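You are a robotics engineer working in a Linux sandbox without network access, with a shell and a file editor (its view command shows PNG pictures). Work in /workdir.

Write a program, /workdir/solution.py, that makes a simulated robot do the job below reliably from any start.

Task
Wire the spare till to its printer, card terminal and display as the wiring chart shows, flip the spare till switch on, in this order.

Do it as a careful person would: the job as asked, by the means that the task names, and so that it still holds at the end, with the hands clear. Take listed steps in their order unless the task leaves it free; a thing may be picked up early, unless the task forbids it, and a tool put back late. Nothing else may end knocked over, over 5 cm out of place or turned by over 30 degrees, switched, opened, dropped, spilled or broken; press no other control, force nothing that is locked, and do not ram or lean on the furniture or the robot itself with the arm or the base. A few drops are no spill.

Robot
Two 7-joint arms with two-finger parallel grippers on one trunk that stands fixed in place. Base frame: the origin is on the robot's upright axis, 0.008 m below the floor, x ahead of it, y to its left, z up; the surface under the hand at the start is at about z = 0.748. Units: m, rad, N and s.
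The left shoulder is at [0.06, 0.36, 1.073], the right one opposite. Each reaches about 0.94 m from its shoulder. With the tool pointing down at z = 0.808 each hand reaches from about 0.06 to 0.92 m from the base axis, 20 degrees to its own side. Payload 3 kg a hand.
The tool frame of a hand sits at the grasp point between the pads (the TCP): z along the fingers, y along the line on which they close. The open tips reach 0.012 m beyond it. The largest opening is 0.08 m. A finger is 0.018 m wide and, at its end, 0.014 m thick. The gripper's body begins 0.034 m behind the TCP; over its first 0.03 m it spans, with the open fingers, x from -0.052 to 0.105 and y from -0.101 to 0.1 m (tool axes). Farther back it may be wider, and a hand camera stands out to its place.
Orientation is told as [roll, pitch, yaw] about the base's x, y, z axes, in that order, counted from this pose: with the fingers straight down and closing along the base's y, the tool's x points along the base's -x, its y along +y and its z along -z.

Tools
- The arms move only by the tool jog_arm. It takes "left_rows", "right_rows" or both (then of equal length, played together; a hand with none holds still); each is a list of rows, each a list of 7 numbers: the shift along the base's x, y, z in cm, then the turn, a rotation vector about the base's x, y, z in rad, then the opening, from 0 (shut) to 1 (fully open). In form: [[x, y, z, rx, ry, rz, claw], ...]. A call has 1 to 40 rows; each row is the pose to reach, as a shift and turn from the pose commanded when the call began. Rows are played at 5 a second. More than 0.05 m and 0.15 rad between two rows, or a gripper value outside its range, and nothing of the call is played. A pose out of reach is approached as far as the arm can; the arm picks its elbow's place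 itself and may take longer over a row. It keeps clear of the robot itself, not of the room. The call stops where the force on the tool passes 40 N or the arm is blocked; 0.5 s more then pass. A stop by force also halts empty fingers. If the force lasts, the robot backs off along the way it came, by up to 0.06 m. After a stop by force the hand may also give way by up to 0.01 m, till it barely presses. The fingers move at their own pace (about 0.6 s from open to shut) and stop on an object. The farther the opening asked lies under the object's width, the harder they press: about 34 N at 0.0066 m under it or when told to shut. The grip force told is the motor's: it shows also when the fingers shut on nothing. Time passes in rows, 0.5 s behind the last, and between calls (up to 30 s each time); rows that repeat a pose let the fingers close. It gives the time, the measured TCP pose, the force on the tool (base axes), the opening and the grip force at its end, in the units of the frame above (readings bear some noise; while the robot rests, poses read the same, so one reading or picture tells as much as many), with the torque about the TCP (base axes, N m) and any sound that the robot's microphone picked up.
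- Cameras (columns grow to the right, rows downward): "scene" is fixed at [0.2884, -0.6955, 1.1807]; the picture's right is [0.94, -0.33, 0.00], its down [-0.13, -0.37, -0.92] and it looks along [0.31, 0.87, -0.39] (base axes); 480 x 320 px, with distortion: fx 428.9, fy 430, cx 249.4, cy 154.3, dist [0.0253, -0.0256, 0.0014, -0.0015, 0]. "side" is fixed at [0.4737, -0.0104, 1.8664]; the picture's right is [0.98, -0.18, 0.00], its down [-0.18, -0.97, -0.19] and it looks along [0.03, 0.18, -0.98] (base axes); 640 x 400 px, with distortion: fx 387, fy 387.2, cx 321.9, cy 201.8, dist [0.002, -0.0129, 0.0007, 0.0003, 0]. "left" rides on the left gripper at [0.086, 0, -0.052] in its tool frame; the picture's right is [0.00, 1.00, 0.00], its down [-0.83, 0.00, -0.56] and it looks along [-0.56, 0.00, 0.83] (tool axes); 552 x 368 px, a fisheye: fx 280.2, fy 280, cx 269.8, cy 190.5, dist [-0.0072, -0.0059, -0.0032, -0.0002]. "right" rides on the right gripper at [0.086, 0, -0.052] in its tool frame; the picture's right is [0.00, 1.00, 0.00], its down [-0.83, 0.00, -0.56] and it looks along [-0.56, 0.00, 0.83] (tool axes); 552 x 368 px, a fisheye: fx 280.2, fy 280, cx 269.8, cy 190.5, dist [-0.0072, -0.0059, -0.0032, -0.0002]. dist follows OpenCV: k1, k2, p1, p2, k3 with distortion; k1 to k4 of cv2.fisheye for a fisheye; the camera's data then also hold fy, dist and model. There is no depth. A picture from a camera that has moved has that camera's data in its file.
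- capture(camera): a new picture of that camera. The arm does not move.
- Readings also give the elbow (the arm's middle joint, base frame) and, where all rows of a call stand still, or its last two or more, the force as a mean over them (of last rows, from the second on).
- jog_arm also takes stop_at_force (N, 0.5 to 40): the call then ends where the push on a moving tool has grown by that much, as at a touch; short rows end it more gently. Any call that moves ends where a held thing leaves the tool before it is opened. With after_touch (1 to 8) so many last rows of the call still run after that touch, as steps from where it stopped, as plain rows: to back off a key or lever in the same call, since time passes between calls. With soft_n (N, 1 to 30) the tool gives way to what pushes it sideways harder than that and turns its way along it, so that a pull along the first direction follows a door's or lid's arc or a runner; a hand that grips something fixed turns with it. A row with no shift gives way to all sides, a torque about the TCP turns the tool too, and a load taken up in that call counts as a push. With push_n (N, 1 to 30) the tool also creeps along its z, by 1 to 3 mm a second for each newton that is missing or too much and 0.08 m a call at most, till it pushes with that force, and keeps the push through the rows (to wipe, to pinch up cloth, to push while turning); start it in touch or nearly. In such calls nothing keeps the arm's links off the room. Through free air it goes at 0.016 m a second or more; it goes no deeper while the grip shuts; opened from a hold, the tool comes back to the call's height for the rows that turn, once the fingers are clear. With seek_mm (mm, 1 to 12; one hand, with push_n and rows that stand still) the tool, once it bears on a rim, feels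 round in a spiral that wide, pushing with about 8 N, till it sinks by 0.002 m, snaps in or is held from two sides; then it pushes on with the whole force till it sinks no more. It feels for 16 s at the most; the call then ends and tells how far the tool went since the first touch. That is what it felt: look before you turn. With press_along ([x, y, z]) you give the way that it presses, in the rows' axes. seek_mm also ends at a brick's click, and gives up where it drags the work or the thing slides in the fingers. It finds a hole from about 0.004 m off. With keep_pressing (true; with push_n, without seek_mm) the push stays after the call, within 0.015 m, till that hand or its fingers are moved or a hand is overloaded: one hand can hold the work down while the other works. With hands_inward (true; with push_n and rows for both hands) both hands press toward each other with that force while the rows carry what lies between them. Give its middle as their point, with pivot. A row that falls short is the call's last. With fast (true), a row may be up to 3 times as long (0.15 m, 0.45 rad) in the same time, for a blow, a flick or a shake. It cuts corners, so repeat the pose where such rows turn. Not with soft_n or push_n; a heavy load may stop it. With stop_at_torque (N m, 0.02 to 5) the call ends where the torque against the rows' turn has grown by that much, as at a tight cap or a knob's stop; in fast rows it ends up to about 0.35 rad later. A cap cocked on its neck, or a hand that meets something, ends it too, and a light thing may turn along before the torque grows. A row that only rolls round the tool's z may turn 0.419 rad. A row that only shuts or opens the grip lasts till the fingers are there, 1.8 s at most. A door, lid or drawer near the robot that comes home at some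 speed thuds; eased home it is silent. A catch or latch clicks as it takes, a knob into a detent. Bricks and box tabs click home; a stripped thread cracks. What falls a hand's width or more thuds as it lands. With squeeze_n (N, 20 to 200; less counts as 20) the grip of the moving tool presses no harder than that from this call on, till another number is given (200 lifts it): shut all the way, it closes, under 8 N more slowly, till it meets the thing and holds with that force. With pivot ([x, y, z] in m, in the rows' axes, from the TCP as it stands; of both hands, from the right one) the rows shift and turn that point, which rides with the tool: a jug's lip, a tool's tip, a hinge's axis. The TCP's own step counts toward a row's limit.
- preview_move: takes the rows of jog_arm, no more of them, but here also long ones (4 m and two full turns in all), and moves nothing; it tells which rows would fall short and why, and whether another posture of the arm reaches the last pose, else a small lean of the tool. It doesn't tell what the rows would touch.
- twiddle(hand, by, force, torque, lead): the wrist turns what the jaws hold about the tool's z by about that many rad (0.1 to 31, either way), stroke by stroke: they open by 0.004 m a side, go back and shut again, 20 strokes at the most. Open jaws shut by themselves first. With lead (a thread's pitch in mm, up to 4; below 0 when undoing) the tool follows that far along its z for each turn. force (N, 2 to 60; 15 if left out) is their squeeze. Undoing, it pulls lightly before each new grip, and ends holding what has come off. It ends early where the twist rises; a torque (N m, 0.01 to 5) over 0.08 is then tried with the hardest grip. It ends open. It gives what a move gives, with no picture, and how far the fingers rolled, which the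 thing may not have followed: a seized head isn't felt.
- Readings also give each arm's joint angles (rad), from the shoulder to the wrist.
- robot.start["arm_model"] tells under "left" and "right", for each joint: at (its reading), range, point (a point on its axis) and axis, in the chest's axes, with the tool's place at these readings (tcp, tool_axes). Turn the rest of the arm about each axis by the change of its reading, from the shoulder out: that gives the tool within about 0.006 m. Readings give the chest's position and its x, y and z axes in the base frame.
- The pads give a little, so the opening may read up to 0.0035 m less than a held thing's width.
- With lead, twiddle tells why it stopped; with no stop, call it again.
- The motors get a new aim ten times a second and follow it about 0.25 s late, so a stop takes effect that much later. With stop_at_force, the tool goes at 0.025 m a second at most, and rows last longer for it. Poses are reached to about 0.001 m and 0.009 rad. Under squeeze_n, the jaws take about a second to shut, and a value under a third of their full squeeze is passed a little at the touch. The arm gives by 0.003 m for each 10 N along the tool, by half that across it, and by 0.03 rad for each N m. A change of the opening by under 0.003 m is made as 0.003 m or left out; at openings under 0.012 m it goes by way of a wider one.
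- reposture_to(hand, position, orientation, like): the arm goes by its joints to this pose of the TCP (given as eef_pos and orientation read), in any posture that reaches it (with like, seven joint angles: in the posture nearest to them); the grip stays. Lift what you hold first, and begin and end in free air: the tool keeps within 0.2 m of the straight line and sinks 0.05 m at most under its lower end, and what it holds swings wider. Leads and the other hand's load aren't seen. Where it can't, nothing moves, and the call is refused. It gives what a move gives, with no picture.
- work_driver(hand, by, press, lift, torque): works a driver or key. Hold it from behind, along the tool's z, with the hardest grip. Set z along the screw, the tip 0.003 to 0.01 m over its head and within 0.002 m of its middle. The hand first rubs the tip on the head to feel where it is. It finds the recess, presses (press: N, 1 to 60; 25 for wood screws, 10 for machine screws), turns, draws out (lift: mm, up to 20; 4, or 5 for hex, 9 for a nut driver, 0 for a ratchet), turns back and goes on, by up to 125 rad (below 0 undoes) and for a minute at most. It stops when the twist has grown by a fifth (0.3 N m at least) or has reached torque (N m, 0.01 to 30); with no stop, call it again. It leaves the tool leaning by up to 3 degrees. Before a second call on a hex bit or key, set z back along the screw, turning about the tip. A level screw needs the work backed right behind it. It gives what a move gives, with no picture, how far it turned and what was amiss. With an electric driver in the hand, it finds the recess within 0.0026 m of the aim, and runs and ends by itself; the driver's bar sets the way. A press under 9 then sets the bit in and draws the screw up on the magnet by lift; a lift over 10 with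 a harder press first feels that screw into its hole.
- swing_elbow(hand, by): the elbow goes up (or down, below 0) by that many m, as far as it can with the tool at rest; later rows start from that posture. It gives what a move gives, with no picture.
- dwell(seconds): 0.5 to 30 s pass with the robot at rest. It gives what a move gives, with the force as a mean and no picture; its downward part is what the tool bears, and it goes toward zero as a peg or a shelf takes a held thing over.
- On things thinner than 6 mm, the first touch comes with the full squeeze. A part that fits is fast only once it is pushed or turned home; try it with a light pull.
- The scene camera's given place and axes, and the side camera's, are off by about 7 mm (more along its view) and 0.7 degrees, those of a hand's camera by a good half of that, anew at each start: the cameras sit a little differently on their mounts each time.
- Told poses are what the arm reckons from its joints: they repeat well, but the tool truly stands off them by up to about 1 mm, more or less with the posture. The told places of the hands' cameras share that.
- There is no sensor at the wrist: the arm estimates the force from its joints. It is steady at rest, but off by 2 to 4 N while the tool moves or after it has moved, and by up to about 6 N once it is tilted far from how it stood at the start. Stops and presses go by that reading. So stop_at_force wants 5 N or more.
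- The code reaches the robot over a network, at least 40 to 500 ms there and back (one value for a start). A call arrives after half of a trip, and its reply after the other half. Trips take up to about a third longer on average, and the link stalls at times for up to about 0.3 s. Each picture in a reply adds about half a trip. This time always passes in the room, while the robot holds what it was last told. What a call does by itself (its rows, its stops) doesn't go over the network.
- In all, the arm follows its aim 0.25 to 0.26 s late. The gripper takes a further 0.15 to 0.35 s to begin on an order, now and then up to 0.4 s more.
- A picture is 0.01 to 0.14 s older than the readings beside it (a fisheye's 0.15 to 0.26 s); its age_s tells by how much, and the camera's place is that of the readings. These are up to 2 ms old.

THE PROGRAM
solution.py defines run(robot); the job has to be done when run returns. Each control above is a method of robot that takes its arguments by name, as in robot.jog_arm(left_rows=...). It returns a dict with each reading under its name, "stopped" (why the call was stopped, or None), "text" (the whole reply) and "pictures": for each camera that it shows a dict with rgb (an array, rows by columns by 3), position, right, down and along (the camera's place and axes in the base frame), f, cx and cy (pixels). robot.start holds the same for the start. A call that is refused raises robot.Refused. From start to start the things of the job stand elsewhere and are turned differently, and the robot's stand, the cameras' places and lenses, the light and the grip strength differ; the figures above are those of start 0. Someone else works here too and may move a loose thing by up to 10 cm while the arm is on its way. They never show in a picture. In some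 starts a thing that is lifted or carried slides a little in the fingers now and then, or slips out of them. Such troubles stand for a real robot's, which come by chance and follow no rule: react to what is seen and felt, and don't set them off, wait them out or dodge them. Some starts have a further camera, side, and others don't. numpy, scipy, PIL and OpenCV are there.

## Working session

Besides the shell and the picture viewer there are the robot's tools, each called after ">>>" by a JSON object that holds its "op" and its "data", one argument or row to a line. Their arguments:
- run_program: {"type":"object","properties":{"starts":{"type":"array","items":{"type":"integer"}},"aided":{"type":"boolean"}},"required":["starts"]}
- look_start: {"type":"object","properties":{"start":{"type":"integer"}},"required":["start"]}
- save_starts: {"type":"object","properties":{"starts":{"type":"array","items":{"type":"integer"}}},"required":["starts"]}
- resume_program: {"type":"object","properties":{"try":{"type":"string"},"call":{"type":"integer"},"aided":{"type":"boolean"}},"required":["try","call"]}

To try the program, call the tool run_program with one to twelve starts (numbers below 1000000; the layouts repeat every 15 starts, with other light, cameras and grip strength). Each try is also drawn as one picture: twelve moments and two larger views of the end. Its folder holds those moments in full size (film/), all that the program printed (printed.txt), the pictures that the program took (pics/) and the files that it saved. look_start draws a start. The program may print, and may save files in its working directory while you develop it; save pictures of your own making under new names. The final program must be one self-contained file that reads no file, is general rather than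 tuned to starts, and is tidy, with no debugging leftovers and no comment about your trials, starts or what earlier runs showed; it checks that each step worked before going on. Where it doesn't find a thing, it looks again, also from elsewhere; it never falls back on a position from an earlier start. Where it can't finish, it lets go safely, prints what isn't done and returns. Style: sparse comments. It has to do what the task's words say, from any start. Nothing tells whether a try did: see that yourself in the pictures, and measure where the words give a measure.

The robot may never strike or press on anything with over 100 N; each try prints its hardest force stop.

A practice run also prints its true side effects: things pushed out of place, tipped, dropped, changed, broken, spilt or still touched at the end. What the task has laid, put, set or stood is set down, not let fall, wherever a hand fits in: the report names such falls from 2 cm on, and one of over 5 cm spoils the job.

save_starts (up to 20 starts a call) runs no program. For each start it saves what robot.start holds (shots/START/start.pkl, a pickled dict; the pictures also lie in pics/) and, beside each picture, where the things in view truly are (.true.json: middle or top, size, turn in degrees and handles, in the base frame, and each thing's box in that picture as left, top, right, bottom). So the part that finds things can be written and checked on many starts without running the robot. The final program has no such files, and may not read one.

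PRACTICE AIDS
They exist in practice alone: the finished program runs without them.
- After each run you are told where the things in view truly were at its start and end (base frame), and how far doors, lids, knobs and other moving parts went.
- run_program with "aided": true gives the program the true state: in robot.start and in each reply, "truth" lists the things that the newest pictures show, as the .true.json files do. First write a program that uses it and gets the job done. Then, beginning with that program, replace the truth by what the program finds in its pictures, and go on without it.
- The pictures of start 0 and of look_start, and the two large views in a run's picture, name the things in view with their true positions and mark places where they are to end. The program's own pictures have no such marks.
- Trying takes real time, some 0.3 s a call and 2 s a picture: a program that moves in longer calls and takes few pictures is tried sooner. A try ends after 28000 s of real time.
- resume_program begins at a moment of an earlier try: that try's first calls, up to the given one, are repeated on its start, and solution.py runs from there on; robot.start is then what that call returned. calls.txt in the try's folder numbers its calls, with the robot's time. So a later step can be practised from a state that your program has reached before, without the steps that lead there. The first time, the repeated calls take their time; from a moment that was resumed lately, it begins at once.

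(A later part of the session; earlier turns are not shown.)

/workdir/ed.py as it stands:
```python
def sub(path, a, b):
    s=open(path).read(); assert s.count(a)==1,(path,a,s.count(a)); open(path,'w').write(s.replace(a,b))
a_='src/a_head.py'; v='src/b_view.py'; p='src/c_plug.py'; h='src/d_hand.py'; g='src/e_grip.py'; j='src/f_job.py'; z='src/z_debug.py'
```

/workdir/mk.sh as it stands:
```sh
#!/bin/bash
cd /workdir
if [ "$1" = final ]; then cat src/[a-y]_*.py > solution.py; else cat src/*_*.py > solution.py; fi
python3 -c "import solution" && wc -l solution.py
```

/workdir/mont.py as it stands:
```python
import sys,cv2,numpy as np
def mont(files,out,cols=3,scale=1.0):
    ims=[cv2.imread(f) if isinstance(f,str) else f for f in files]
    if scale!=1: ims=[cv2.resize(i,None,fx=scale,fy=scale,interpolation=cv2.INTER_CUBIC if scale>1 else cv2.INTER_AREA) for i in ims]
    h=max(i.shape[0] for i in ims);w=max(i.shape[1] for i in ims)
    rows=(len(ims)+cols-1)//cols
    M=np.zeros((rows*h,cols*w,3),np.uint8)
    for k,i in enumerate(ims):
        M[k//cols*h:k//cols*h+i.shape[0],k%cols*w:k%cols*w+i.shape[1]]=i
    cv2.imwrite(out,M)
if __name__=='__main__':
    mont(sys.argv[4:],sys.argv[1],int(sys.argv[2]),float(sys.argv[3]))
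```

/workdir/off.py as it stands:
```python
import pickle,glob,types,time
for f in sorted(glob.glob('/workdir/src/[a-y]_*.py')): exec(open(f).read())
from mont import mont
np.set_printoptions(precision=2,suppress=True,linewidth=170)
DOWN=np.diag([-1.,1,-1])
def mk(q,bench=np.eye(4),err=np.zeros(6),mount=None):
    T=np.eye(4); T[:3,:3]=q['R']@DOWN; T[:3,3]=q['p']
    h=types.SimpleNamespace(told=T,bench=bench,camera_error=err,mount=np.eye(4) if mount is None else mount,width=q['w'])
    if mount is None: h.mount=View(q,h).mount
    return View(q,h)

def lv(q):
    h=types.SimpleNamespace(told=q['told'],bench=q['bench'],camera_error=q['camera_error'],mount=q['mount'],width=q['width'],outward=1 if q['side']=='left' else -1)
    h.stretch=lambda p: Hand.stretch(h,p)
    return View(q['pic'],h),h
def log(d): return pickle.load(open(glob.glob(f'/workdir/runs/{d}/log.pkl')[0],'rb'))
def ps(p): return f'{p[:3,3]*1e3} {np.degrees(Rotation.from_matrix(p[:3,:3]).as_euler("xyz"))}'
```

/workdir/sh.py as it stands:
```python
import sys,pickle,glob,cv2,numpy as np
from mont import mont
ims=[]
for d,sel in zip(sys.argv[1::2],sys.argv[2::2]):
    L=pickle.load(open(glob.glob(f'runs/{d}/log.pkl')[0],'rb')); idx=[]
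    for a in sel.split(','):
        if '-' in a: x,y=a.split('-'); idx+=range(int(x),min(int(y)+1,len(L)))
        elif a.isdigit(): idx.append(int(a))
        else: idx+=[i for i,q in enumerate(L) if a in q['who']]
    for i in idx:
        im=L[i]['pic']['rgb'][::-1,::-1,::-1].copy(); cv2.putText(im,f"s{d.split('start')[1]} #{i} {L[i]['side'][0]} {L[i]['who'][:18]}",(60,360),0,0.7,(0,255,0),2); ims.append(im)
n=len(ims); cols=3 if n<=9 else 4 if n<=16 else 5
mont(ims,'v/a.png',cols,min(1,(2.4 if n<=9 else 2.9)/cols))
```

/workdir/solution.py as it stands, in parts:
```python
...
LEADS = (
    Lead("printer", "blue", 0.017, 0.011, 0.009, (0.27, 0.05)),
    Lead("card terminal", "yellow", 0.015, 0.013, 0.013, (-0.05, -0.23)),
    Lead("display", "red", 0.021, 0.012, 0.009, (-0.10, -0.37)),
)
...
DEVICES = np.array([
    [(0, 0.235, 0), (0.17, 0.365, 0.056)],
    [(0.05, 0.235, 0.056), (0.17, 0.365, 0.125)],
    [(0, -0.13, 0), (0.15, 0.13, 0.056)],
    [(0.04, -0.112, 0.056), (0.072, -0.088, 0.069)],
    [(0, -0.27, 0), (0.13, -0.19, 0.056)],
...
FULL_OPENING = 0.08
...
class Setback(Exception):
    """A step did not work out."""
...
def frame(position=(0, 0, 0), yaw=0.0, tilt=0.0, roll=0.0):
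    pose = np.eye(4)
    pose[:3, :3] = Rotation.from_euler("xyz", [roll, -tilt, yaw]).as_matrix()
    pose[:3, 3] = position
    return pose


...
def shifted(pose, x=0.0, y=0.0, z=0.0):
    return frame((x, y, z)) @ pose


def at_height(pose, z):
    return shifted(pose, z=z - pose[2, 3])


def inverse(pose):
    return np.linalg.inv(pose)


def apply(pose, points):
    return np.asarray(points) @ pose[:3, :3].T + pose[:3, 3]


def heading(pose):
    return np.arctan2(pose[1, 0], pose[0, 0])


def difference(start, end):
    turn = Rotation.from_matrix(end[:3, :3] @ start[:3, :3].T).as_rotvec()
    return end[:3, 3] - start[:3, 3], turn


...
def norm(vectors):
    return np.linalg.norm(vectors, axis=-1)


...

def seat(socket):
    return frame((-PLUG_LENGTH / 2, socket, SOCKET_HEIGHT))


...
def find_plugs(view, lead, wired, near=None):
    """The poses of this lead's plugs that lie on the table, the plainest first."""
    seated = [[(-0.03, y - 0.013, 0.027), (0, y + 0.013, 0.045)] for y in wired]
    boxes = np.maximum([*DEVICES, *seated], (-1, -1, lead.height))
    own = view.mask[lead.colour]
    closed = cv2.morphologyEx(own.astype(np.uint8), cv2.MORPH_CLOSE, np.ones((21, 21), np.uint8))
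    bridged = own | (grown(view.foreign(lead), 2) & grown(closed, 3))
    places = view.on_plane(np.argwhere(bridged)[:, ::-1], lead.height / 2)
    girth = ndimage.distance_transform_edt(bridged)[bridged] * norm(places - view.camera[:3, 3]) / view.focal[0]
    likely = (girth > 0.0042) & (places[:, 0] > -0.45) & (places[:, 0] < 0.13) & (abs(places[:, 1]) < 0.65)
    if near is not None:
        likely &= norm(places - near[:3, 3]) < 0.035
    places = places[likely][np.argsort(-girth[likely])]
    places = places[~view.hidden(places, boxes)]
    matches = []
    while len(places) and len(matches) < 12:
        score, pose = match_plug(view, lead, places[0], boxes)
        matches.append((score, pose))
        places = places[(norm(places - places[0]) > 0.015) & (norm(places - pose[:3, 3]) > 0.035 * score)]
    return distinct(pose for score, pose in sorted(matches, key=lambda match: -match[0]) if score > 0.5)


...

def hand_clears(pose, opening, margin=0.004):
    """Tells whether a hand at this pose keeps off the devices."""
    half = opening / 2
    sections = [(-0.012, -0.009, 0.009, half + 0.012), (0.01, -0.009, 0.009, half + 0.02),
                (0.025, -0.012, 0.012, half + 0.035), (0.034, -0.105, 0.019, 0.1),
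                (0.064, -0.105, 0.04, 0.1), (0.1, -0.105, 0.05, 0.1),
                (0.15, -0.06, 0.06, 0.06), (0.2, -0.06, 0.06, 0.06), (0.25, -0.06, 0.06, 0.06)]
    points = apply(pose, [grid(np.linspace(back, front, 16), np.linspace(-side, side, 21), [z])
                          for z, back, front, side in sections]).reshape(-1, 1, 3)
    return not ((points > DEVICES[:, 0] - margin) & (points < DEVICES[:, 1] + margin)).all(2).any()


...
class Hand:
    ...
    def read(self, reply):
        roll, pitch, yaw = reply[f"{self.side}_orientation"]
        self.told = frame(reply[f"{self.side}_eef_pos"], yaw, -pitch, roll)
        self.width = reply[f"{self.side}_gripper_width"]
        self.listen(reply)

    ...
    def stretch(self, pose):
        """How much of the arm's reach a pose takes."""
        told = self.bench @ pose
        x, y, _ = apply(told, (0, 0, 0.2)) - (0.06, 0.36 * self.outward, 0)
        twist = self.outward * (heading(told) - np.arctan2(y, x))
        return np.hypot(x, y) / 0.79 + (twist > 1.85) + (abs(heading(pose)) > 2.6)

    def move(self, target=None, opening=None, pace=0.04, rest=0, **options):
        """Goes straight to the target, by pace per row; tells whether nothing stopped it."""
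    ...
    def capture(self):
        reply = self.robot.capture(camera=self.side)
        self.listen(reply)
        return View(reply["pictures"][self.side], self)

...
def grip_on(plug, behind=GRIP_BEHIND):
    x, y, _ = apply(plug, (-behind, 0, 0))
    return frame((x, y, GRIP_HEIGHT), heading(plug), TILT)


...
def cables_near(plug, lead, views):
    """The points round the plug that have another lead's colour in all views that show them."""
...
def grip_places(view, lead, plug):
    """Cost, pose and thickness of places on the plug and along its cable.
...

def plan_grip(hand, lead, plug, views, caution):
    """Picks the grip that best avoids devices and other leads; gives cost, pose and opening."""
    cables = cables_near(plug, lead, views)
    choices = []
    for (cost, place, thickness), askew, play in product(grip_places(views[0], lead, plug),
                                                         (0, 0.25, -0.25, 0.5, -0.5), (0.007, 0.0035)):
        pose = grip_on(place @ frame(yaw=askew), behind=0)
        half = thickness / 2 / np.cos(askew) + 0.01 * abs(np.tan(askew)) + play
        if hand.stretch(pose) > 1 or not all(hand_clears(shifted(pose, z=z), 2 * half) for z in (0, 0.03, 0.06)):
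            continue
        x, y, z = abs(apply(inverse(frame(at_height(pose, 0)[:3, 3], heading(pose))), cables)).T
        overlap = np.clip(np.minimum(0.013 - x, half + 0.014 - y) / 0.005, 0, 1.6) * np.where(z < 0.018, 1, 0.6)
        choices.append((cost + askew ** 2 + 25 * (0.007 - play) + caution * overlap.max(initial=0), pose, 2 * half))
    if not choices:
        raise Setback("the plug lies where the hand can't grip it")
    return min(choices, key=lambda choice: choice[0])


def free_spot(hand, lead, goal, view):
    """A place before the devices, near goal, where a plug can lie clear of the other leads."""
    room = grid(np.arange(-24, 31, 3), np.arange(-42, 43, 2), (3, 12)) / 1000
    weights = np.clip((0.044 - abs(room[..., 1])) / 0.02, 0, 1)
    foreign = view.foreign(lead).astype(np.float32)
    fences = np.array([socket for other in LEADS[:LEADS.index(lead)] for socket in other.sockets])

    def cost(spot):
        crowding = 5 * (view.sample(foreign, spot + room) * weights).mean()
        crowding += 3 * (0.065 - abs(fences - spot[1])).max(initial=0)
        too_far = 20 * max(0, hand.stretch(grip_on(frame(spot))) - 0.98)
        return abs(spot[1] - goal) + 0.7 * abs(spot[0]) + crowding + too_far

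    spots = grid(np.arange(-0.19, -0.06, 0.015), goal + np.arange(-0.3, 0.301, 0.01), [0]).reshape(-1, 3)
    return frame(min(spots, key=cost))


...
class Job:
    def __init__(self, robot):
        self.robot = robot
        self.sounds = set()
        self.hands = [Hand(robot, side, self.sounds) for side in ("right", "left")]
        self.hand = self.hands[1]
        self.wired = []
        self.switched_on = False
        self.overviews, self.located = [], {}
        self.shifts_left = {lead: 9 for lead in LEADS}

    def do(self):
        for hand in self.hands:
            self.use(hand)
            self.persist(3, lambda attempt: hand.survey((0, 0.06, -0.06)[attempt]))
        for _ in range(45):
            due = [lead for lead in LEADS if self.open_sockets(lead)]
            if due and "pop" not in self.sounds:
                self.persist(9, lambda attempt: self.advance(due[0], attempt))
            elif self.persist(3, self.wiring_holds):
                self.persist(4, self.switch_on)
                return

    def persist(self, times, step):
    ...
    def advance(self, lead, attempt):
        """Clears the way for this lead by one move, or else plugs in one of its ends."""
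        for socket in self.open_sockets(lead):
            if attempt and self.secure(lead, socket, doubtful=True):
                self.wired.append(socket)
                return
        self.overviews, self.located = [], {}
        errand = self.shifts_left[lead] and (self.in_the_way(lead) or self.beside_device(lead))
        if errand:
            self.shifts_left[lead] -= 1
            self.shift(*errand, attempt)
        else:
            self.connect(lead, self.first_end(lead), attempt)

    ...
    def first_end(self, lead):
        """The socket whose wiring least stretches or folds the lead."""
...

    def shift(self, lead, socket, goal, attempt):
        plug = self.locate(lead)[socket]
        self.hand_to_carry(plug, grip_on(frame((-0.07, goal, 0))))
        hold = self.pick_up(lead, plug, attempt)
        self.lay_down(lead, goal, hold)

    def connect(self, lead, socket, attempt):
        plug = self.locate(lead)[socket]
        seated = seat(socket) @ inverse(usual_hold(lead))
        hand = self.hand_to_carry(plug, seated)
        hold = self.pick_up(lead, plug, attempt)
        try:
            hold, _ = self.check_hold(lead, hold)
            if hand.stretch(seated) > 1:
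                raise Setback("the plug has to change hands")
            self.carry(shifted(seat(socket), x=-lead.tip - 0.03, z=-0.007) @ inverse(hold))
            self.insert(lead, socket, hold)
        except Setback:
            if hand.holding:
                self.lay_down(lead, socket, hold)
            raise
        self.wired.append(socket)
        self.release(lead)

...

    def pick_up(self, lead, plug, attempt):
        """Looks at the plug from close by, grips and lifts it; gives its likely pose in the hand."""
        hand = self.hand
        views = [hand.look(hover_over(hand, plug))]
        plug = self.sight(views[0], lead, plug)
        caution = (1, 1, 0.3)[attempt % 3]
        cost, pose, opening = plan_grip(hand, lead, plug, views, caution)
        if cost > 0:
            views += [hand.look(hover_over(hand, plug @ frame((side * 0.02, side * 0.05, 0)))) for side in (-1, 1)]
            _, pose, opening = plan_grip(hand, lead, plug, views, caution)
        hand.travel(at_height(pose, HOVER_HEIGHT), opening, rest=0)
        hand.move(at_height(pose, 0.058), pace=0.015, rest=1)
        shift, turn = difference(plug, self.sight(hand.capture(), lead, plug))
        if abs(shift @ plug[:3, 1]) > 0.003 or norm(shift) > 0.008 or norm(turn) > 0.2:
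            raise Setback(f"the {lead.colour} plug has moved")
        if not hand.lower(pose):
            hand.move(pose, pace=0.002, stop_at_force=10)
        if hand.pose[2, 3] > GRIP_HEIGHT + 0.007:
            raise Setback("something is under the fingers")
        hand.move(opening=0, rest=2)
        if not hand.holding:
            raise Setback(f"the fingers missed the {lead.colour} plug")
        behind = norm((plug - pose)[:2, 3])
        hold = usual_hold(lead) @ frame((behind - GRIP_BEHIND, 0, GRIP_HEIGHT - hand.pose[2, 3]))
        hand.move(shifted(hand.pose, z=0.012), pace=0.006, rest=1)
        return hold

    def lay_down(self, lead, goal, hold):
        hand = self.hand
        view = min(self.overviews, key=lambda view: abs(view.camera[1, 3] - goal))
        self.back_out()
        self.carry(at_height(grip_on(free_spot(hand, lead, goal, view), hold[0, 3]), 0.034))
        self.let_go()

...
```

View /workdir/v/a.png

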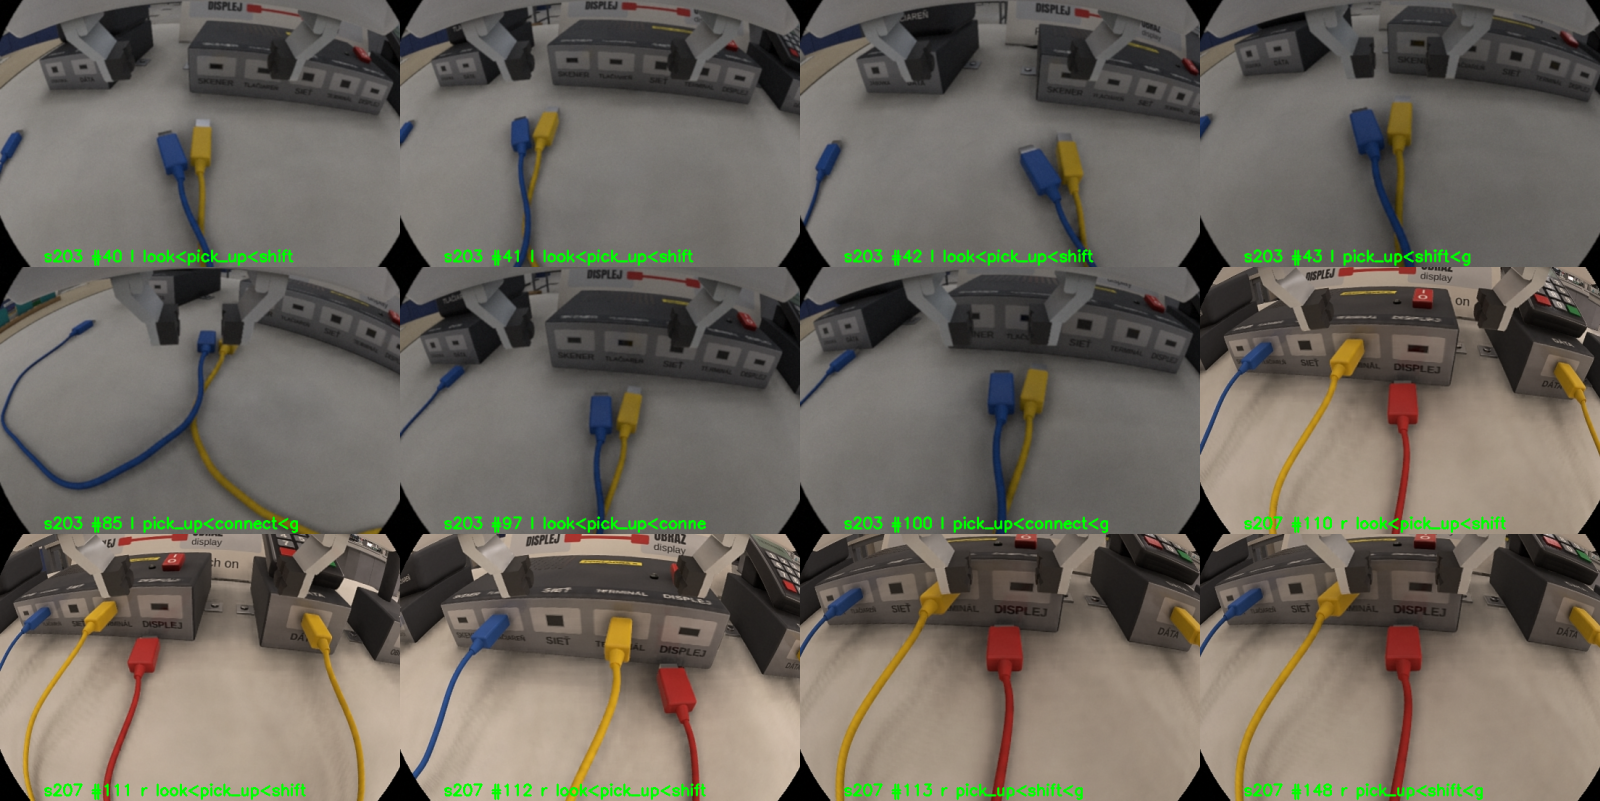

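```bash
cd /workdir; cat > mkres.py <<'E'
"""mkres.py RUN BODYFILE : builds a solution.py that starts with the run's calibration"""
from off import *
import sys
L=log(sys.argv[1]); call=int(sys.argv[2]); cal={}
for q in L:
    if 'survey' not in q['who'] and (q['call']<=call or q['side'] not in cal): cal[q['side']]=[q[k].tolist() for k in('bench','mount','camera_error')]
s=''.join(open(f).read() for f in sorted(glob.glob('src/*_*.py')))
s+=f'''
_CAL={cal}
def _setup(job):
    for h in job.hands:
        if h.side in _CAL: h.bench,h.mount,h.camera_error=map(np.array,_CAL[h.side])
        h.opening=h.width
'''+open(sys.argv[3]).read()
open('solution.py','w').write(s)
E
cat > body.py <<'E'
def _do(job):
    _setup(job); hand=job.hand
    hand.move(rest=2,push_n=5)
    hand.move(opening=FULL_OPENING,rest=4,push_n=5)
    hand.move(at_height(hand.pose,0.085),pace=0.01,rest=2)
    hand.capture()
Job.do=_do
E
python3 mkres.py 012_start203 140 body.py; python3 -c "import solution"
```

```text
(no output)
```

>>> {"op": "resume_program", "data": {
  "try": "012_start203",
  "call": 140,
  "aided": true
}}

```text
start 203: the program ran to its end; ended at 237 s after 6 calls; force stops 0; side effects: none; picture: runs/013_start203/film.png
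truly, at the start (base frame, m): blue lead middle [0.481, 0.247, 0.744]; blue plug middle [0.568, 0.389, 0.746], turned -75.0 degrees; blue plug middle [0.627, 0.167, 0.746], turned -75.0 degrees; yellow lead middle [0.534, 0.132, 0.743]; yellow plug middle [0.678, 0.218, 0.747], turned -102.0 degrees; yellow plug middle [0.629, -0.006, 0.747], turned -102.0 degrees; red lead middle [0.493, -0.212, 0.743]; red plug middle [0.538, -0.051, 0.747], turned -59.0 degrees; red plug middle [0.655, -0.249, 0.747], turned -59.0 degrees; spare till switch middle [0.808, 0.012, 0.803], turned to -12.0 degrees (shut -12.0, open 12.0)
truly, at the end (base frame, m): blue lead middle [0.539, 0.316, 0.743]; blue plug middle [0.648, 0.44, 0.746], turned -78.0 degrees; blue plug middle [0.665, 0.257, 0.746], turned -64.0 degrees; yellow lead middle [0.574, 0.069, 0.743]; yellow plug middle [0.678, 0.22, 0.747], turned -86.0 degrees; yellow plug middle [0.684, -0.113, 0.747], turned -119.0 degrees; red lead middle [0.493, -0.212, 0.743]; red plug middle [0.538, -0.051, 0.747], turned -59.0 degrees; red plug middle [0.655, -0.249, 0.747], turned -59.0 degrees; spare till switch middle [0.808, 0.012, 0.803], turned to -12.0 degrees (shut -12.0, open 12.0)
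truly, parts that move: spare till switch turns from -12 (shut) to 12 (open) degrees: -12 at the start, -12 to -12 on the way, -12 at the end
Not done: the printer is not wired; the card terminal is not wired; the display is not wired; the till is not switched on [call 6 pic 1]
calls 6 pics 1 real 15
```

```bash
cd /workdir; cut -c1-220 runs/013_start203/trace.txt; python3 sh.py 012_start203 40 013_start203 0
```

```text
 1 t227 l _do<run<run [-90.  102.6  25.1] [  0.1 -14.7   8.1] e - w 29.0 f [ 1.2 -0.4  3.2] 
 2 t229 l _do<run<run [-90.1 100.9  24.8] [  0.2 -14.6   8. ] e - w 79.4 f [-1.8 -2.2  5.5] 
 3 t232 l _do<run<run [-90.3 100.9  83.4] [ -0.1 -14.6   8. ] e 1.7 w 79.5 f [-2.4 -0.4  0.6] 
 4 PIC 0 _do<run<run
 5 t233 l let_go<run<run [-90.3 100.9 103.4] [ -0.1 -14.6   8. ] e 1.6 w 79.5 f [-1.7 -0.8 -1.1] 
 6 t237 l travel<park<<lambda> [-352.   331.9  357.6] [-0.  -0.2  2.1] e 1.3 w 79.5 f [-1.7 -1.1 -0.7] 
!!! Not done: the printer is not wired; the card terminal is not wired; the display is not wired; the till is not switched on
```

View /workdir/v/a.png

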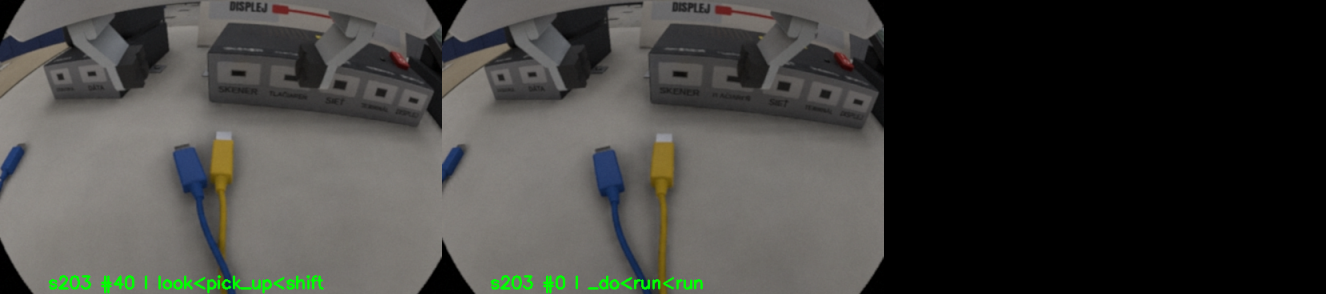

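```bash
cd /workdir; cp -r src src_v12; python3 - <<'E'
from ed import *
sub(a_,'''def seat(socket):''','''def obstacles(wired, length):
    """The devices' boxes, and boxes of this length round the plugs that are in."""
    return np.array([*DEVICES, *([(-length, y - 0.013, 0.027), (0, y + 0.013, 0.045)] for y in wired)])


def seat(socket):''')
sub(p,'''    seated = [[(-0.03, y - 0.013, 0.027), (0, y + 0.013, 0.045)] for y in wired]
    boxes = np.maximum([*DEVICES, *seated], (-1, -1, lead.height))
''','''    boxes = np.maximum(obstacles(wired, 0.03), (-1, -1, lead.height))
''')
sub(h,'''def hand_clears(pose, opening, margin=0.004):
    """Tells whether a hand at this pose keeps off the devices."""''','''def hand_clears(pose, opening, wired=(), margin=0.004):
    """Tells whether a hand at this pose keeps off the devices and their plugs."""''')
sub(h,"    return not ((points > DEVICES[:, 0] - margin) & (points < DEVICES[:, 1] + margin)).all(2).any()",
"    boxes = obstacles(wired, 0.046)\n    return not ((points > boxes[:, 0] - margin) & (points < boxes[:, 1] + margin)).all(2).any()")
s=open(g).read()
a=s.index('def plan_grip'); b=s.index('def free_spot')
s=s[:a]+'''def plan_grip(hand, lead, plug, views, wired, tried):
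    """Picks the grip that best avoids other leads and failed grips; gives cost, pose and opening."""
    cables = cables_near(plug, lead, views)
    caution = (1, 1, 0.3)[len(tried) % 3]
    choices = []
    for (cost, place, thickness), askew, play in product(grip_places(views[0], lead, plug),
                                                         (0, 0.25, -0.25, 0.5, -0.5), (0.007, 0.0035)):
        pose = grip_on(place @ frame(yaw=askew), behind=0)
        half = thickness / 2 / np.cos(askew) + 0.01 * abs(np.tan(askew)) + play
        way_down = (shifted(pose, z=z) for z in (0, 0.015, 0.03, 0.06))
        if hand.stretch(pose) > 1 or not all(hand_clears(stop, 2 * half, wired) for stop in way_down):
            continue
        x, y, z = abs(apply(inverse(frame(at_height(pose, 0)[:3, 3], heading(pose))), cables)).T
        overlap = np.clip(np.minimum(0.013 - x, half + 0.014 - y) / 0.005, 0, 1.6) * np.where(z < 0.018, 1, 0.6)
        cost += askew ** 2 + 25 * (0.007 - play) + caution * overlap.max(initial=0)
        cost += sum(0.4 for other in tried if norm(difference(other, pose)[0]) < 0.012)
        choices.append((cost, pose, 2 * half))
    if not choices:
        raise Setback("the plug lies where the hand can't grip it")
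    return min(choices, key=lambda choice: choice[0])


'''+s[b:]
open(g,'w').write(s)
sub(j,'''        caution = (1, 1, 0.3)[attempt % 3]
        cost, pose, opening = plan_grip(hand, lead, plug, views, caution)''','''        cost, pose, opening = plan_grip(hand, lead, plug, views, self.wired, self.tried)''')
sub(j,'''_, pose, opening = plan_grip(hand, lead, plug, views, caution)
''','''_, pose, opening = plan_grip(hand, lead, plug, views, self.wired, self.tried)
        self.tried.append(pose)
''')
sub(j,"def pick_up(self, lead, plug, attempt):","def pick_up(self, lead, plug):")
s=open(j).read().replace("self.pick_up(lead, plug, attempt)","self.pick_up(lead, plug)"); open(j,'w').write(s)
sub(j,"def shift(self, lead, socket, goal, attempt):","def shift(self, lead, socket, goal):")
sub(j,"def connect(self, lead, socket, attempt):","def connect(self, lead, socket):")
sub(j,"self.shift(*errand, attempt)","self.shift(*errand)")
sub(j,"self.first_end(lead), attempt)","self.first_end(lead))")
sub(j,'''                self.persist(9, lambda attempt: self.advance(due[0], attempt))''','''                self.tried = []
                self.persist(12, lambda attempt: self.advance(due[0], attempt))''')
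sub(j,'''        self.overviews, self.located = [], {}
        self.shifts_left = {lead: 9 for lead in LEADS}''','''        self.overviews, self.located, self.tried = [], {}, []
        self.shifts_left = {lead: 12 for lead in LEADS}''')
sub(j,'''            raise Setback("something is under the fingers")''','''            self.slide_aside()
            raise Setback("something is under the fingers")''')
sub(j,'''    def lay_down(self, lead, goal, hold):''','''    def slide_aside(self):
        """A finger that has come down on another loose plug slides it away as the hand opens."""
        hand = self.hand
        if hand.pose[2, 3] < 0.031 and hand_clears(hand.pose, FULL_OPENING, self.wired):
            hand.move(rest=2, push_n=5)
            hand.move(opening=FULL_OPENING, rest=4, push_n=5)

    def lay_down(self, lead, goal, hold):''')
E
./mk.sh; cat faults.py >> solution.py; python3 -c "import solution"; python3 -m pyflakes solution.py 2>&1 | head
```

```text
1106 solution.py
python3.13: No module named pyflakes
```

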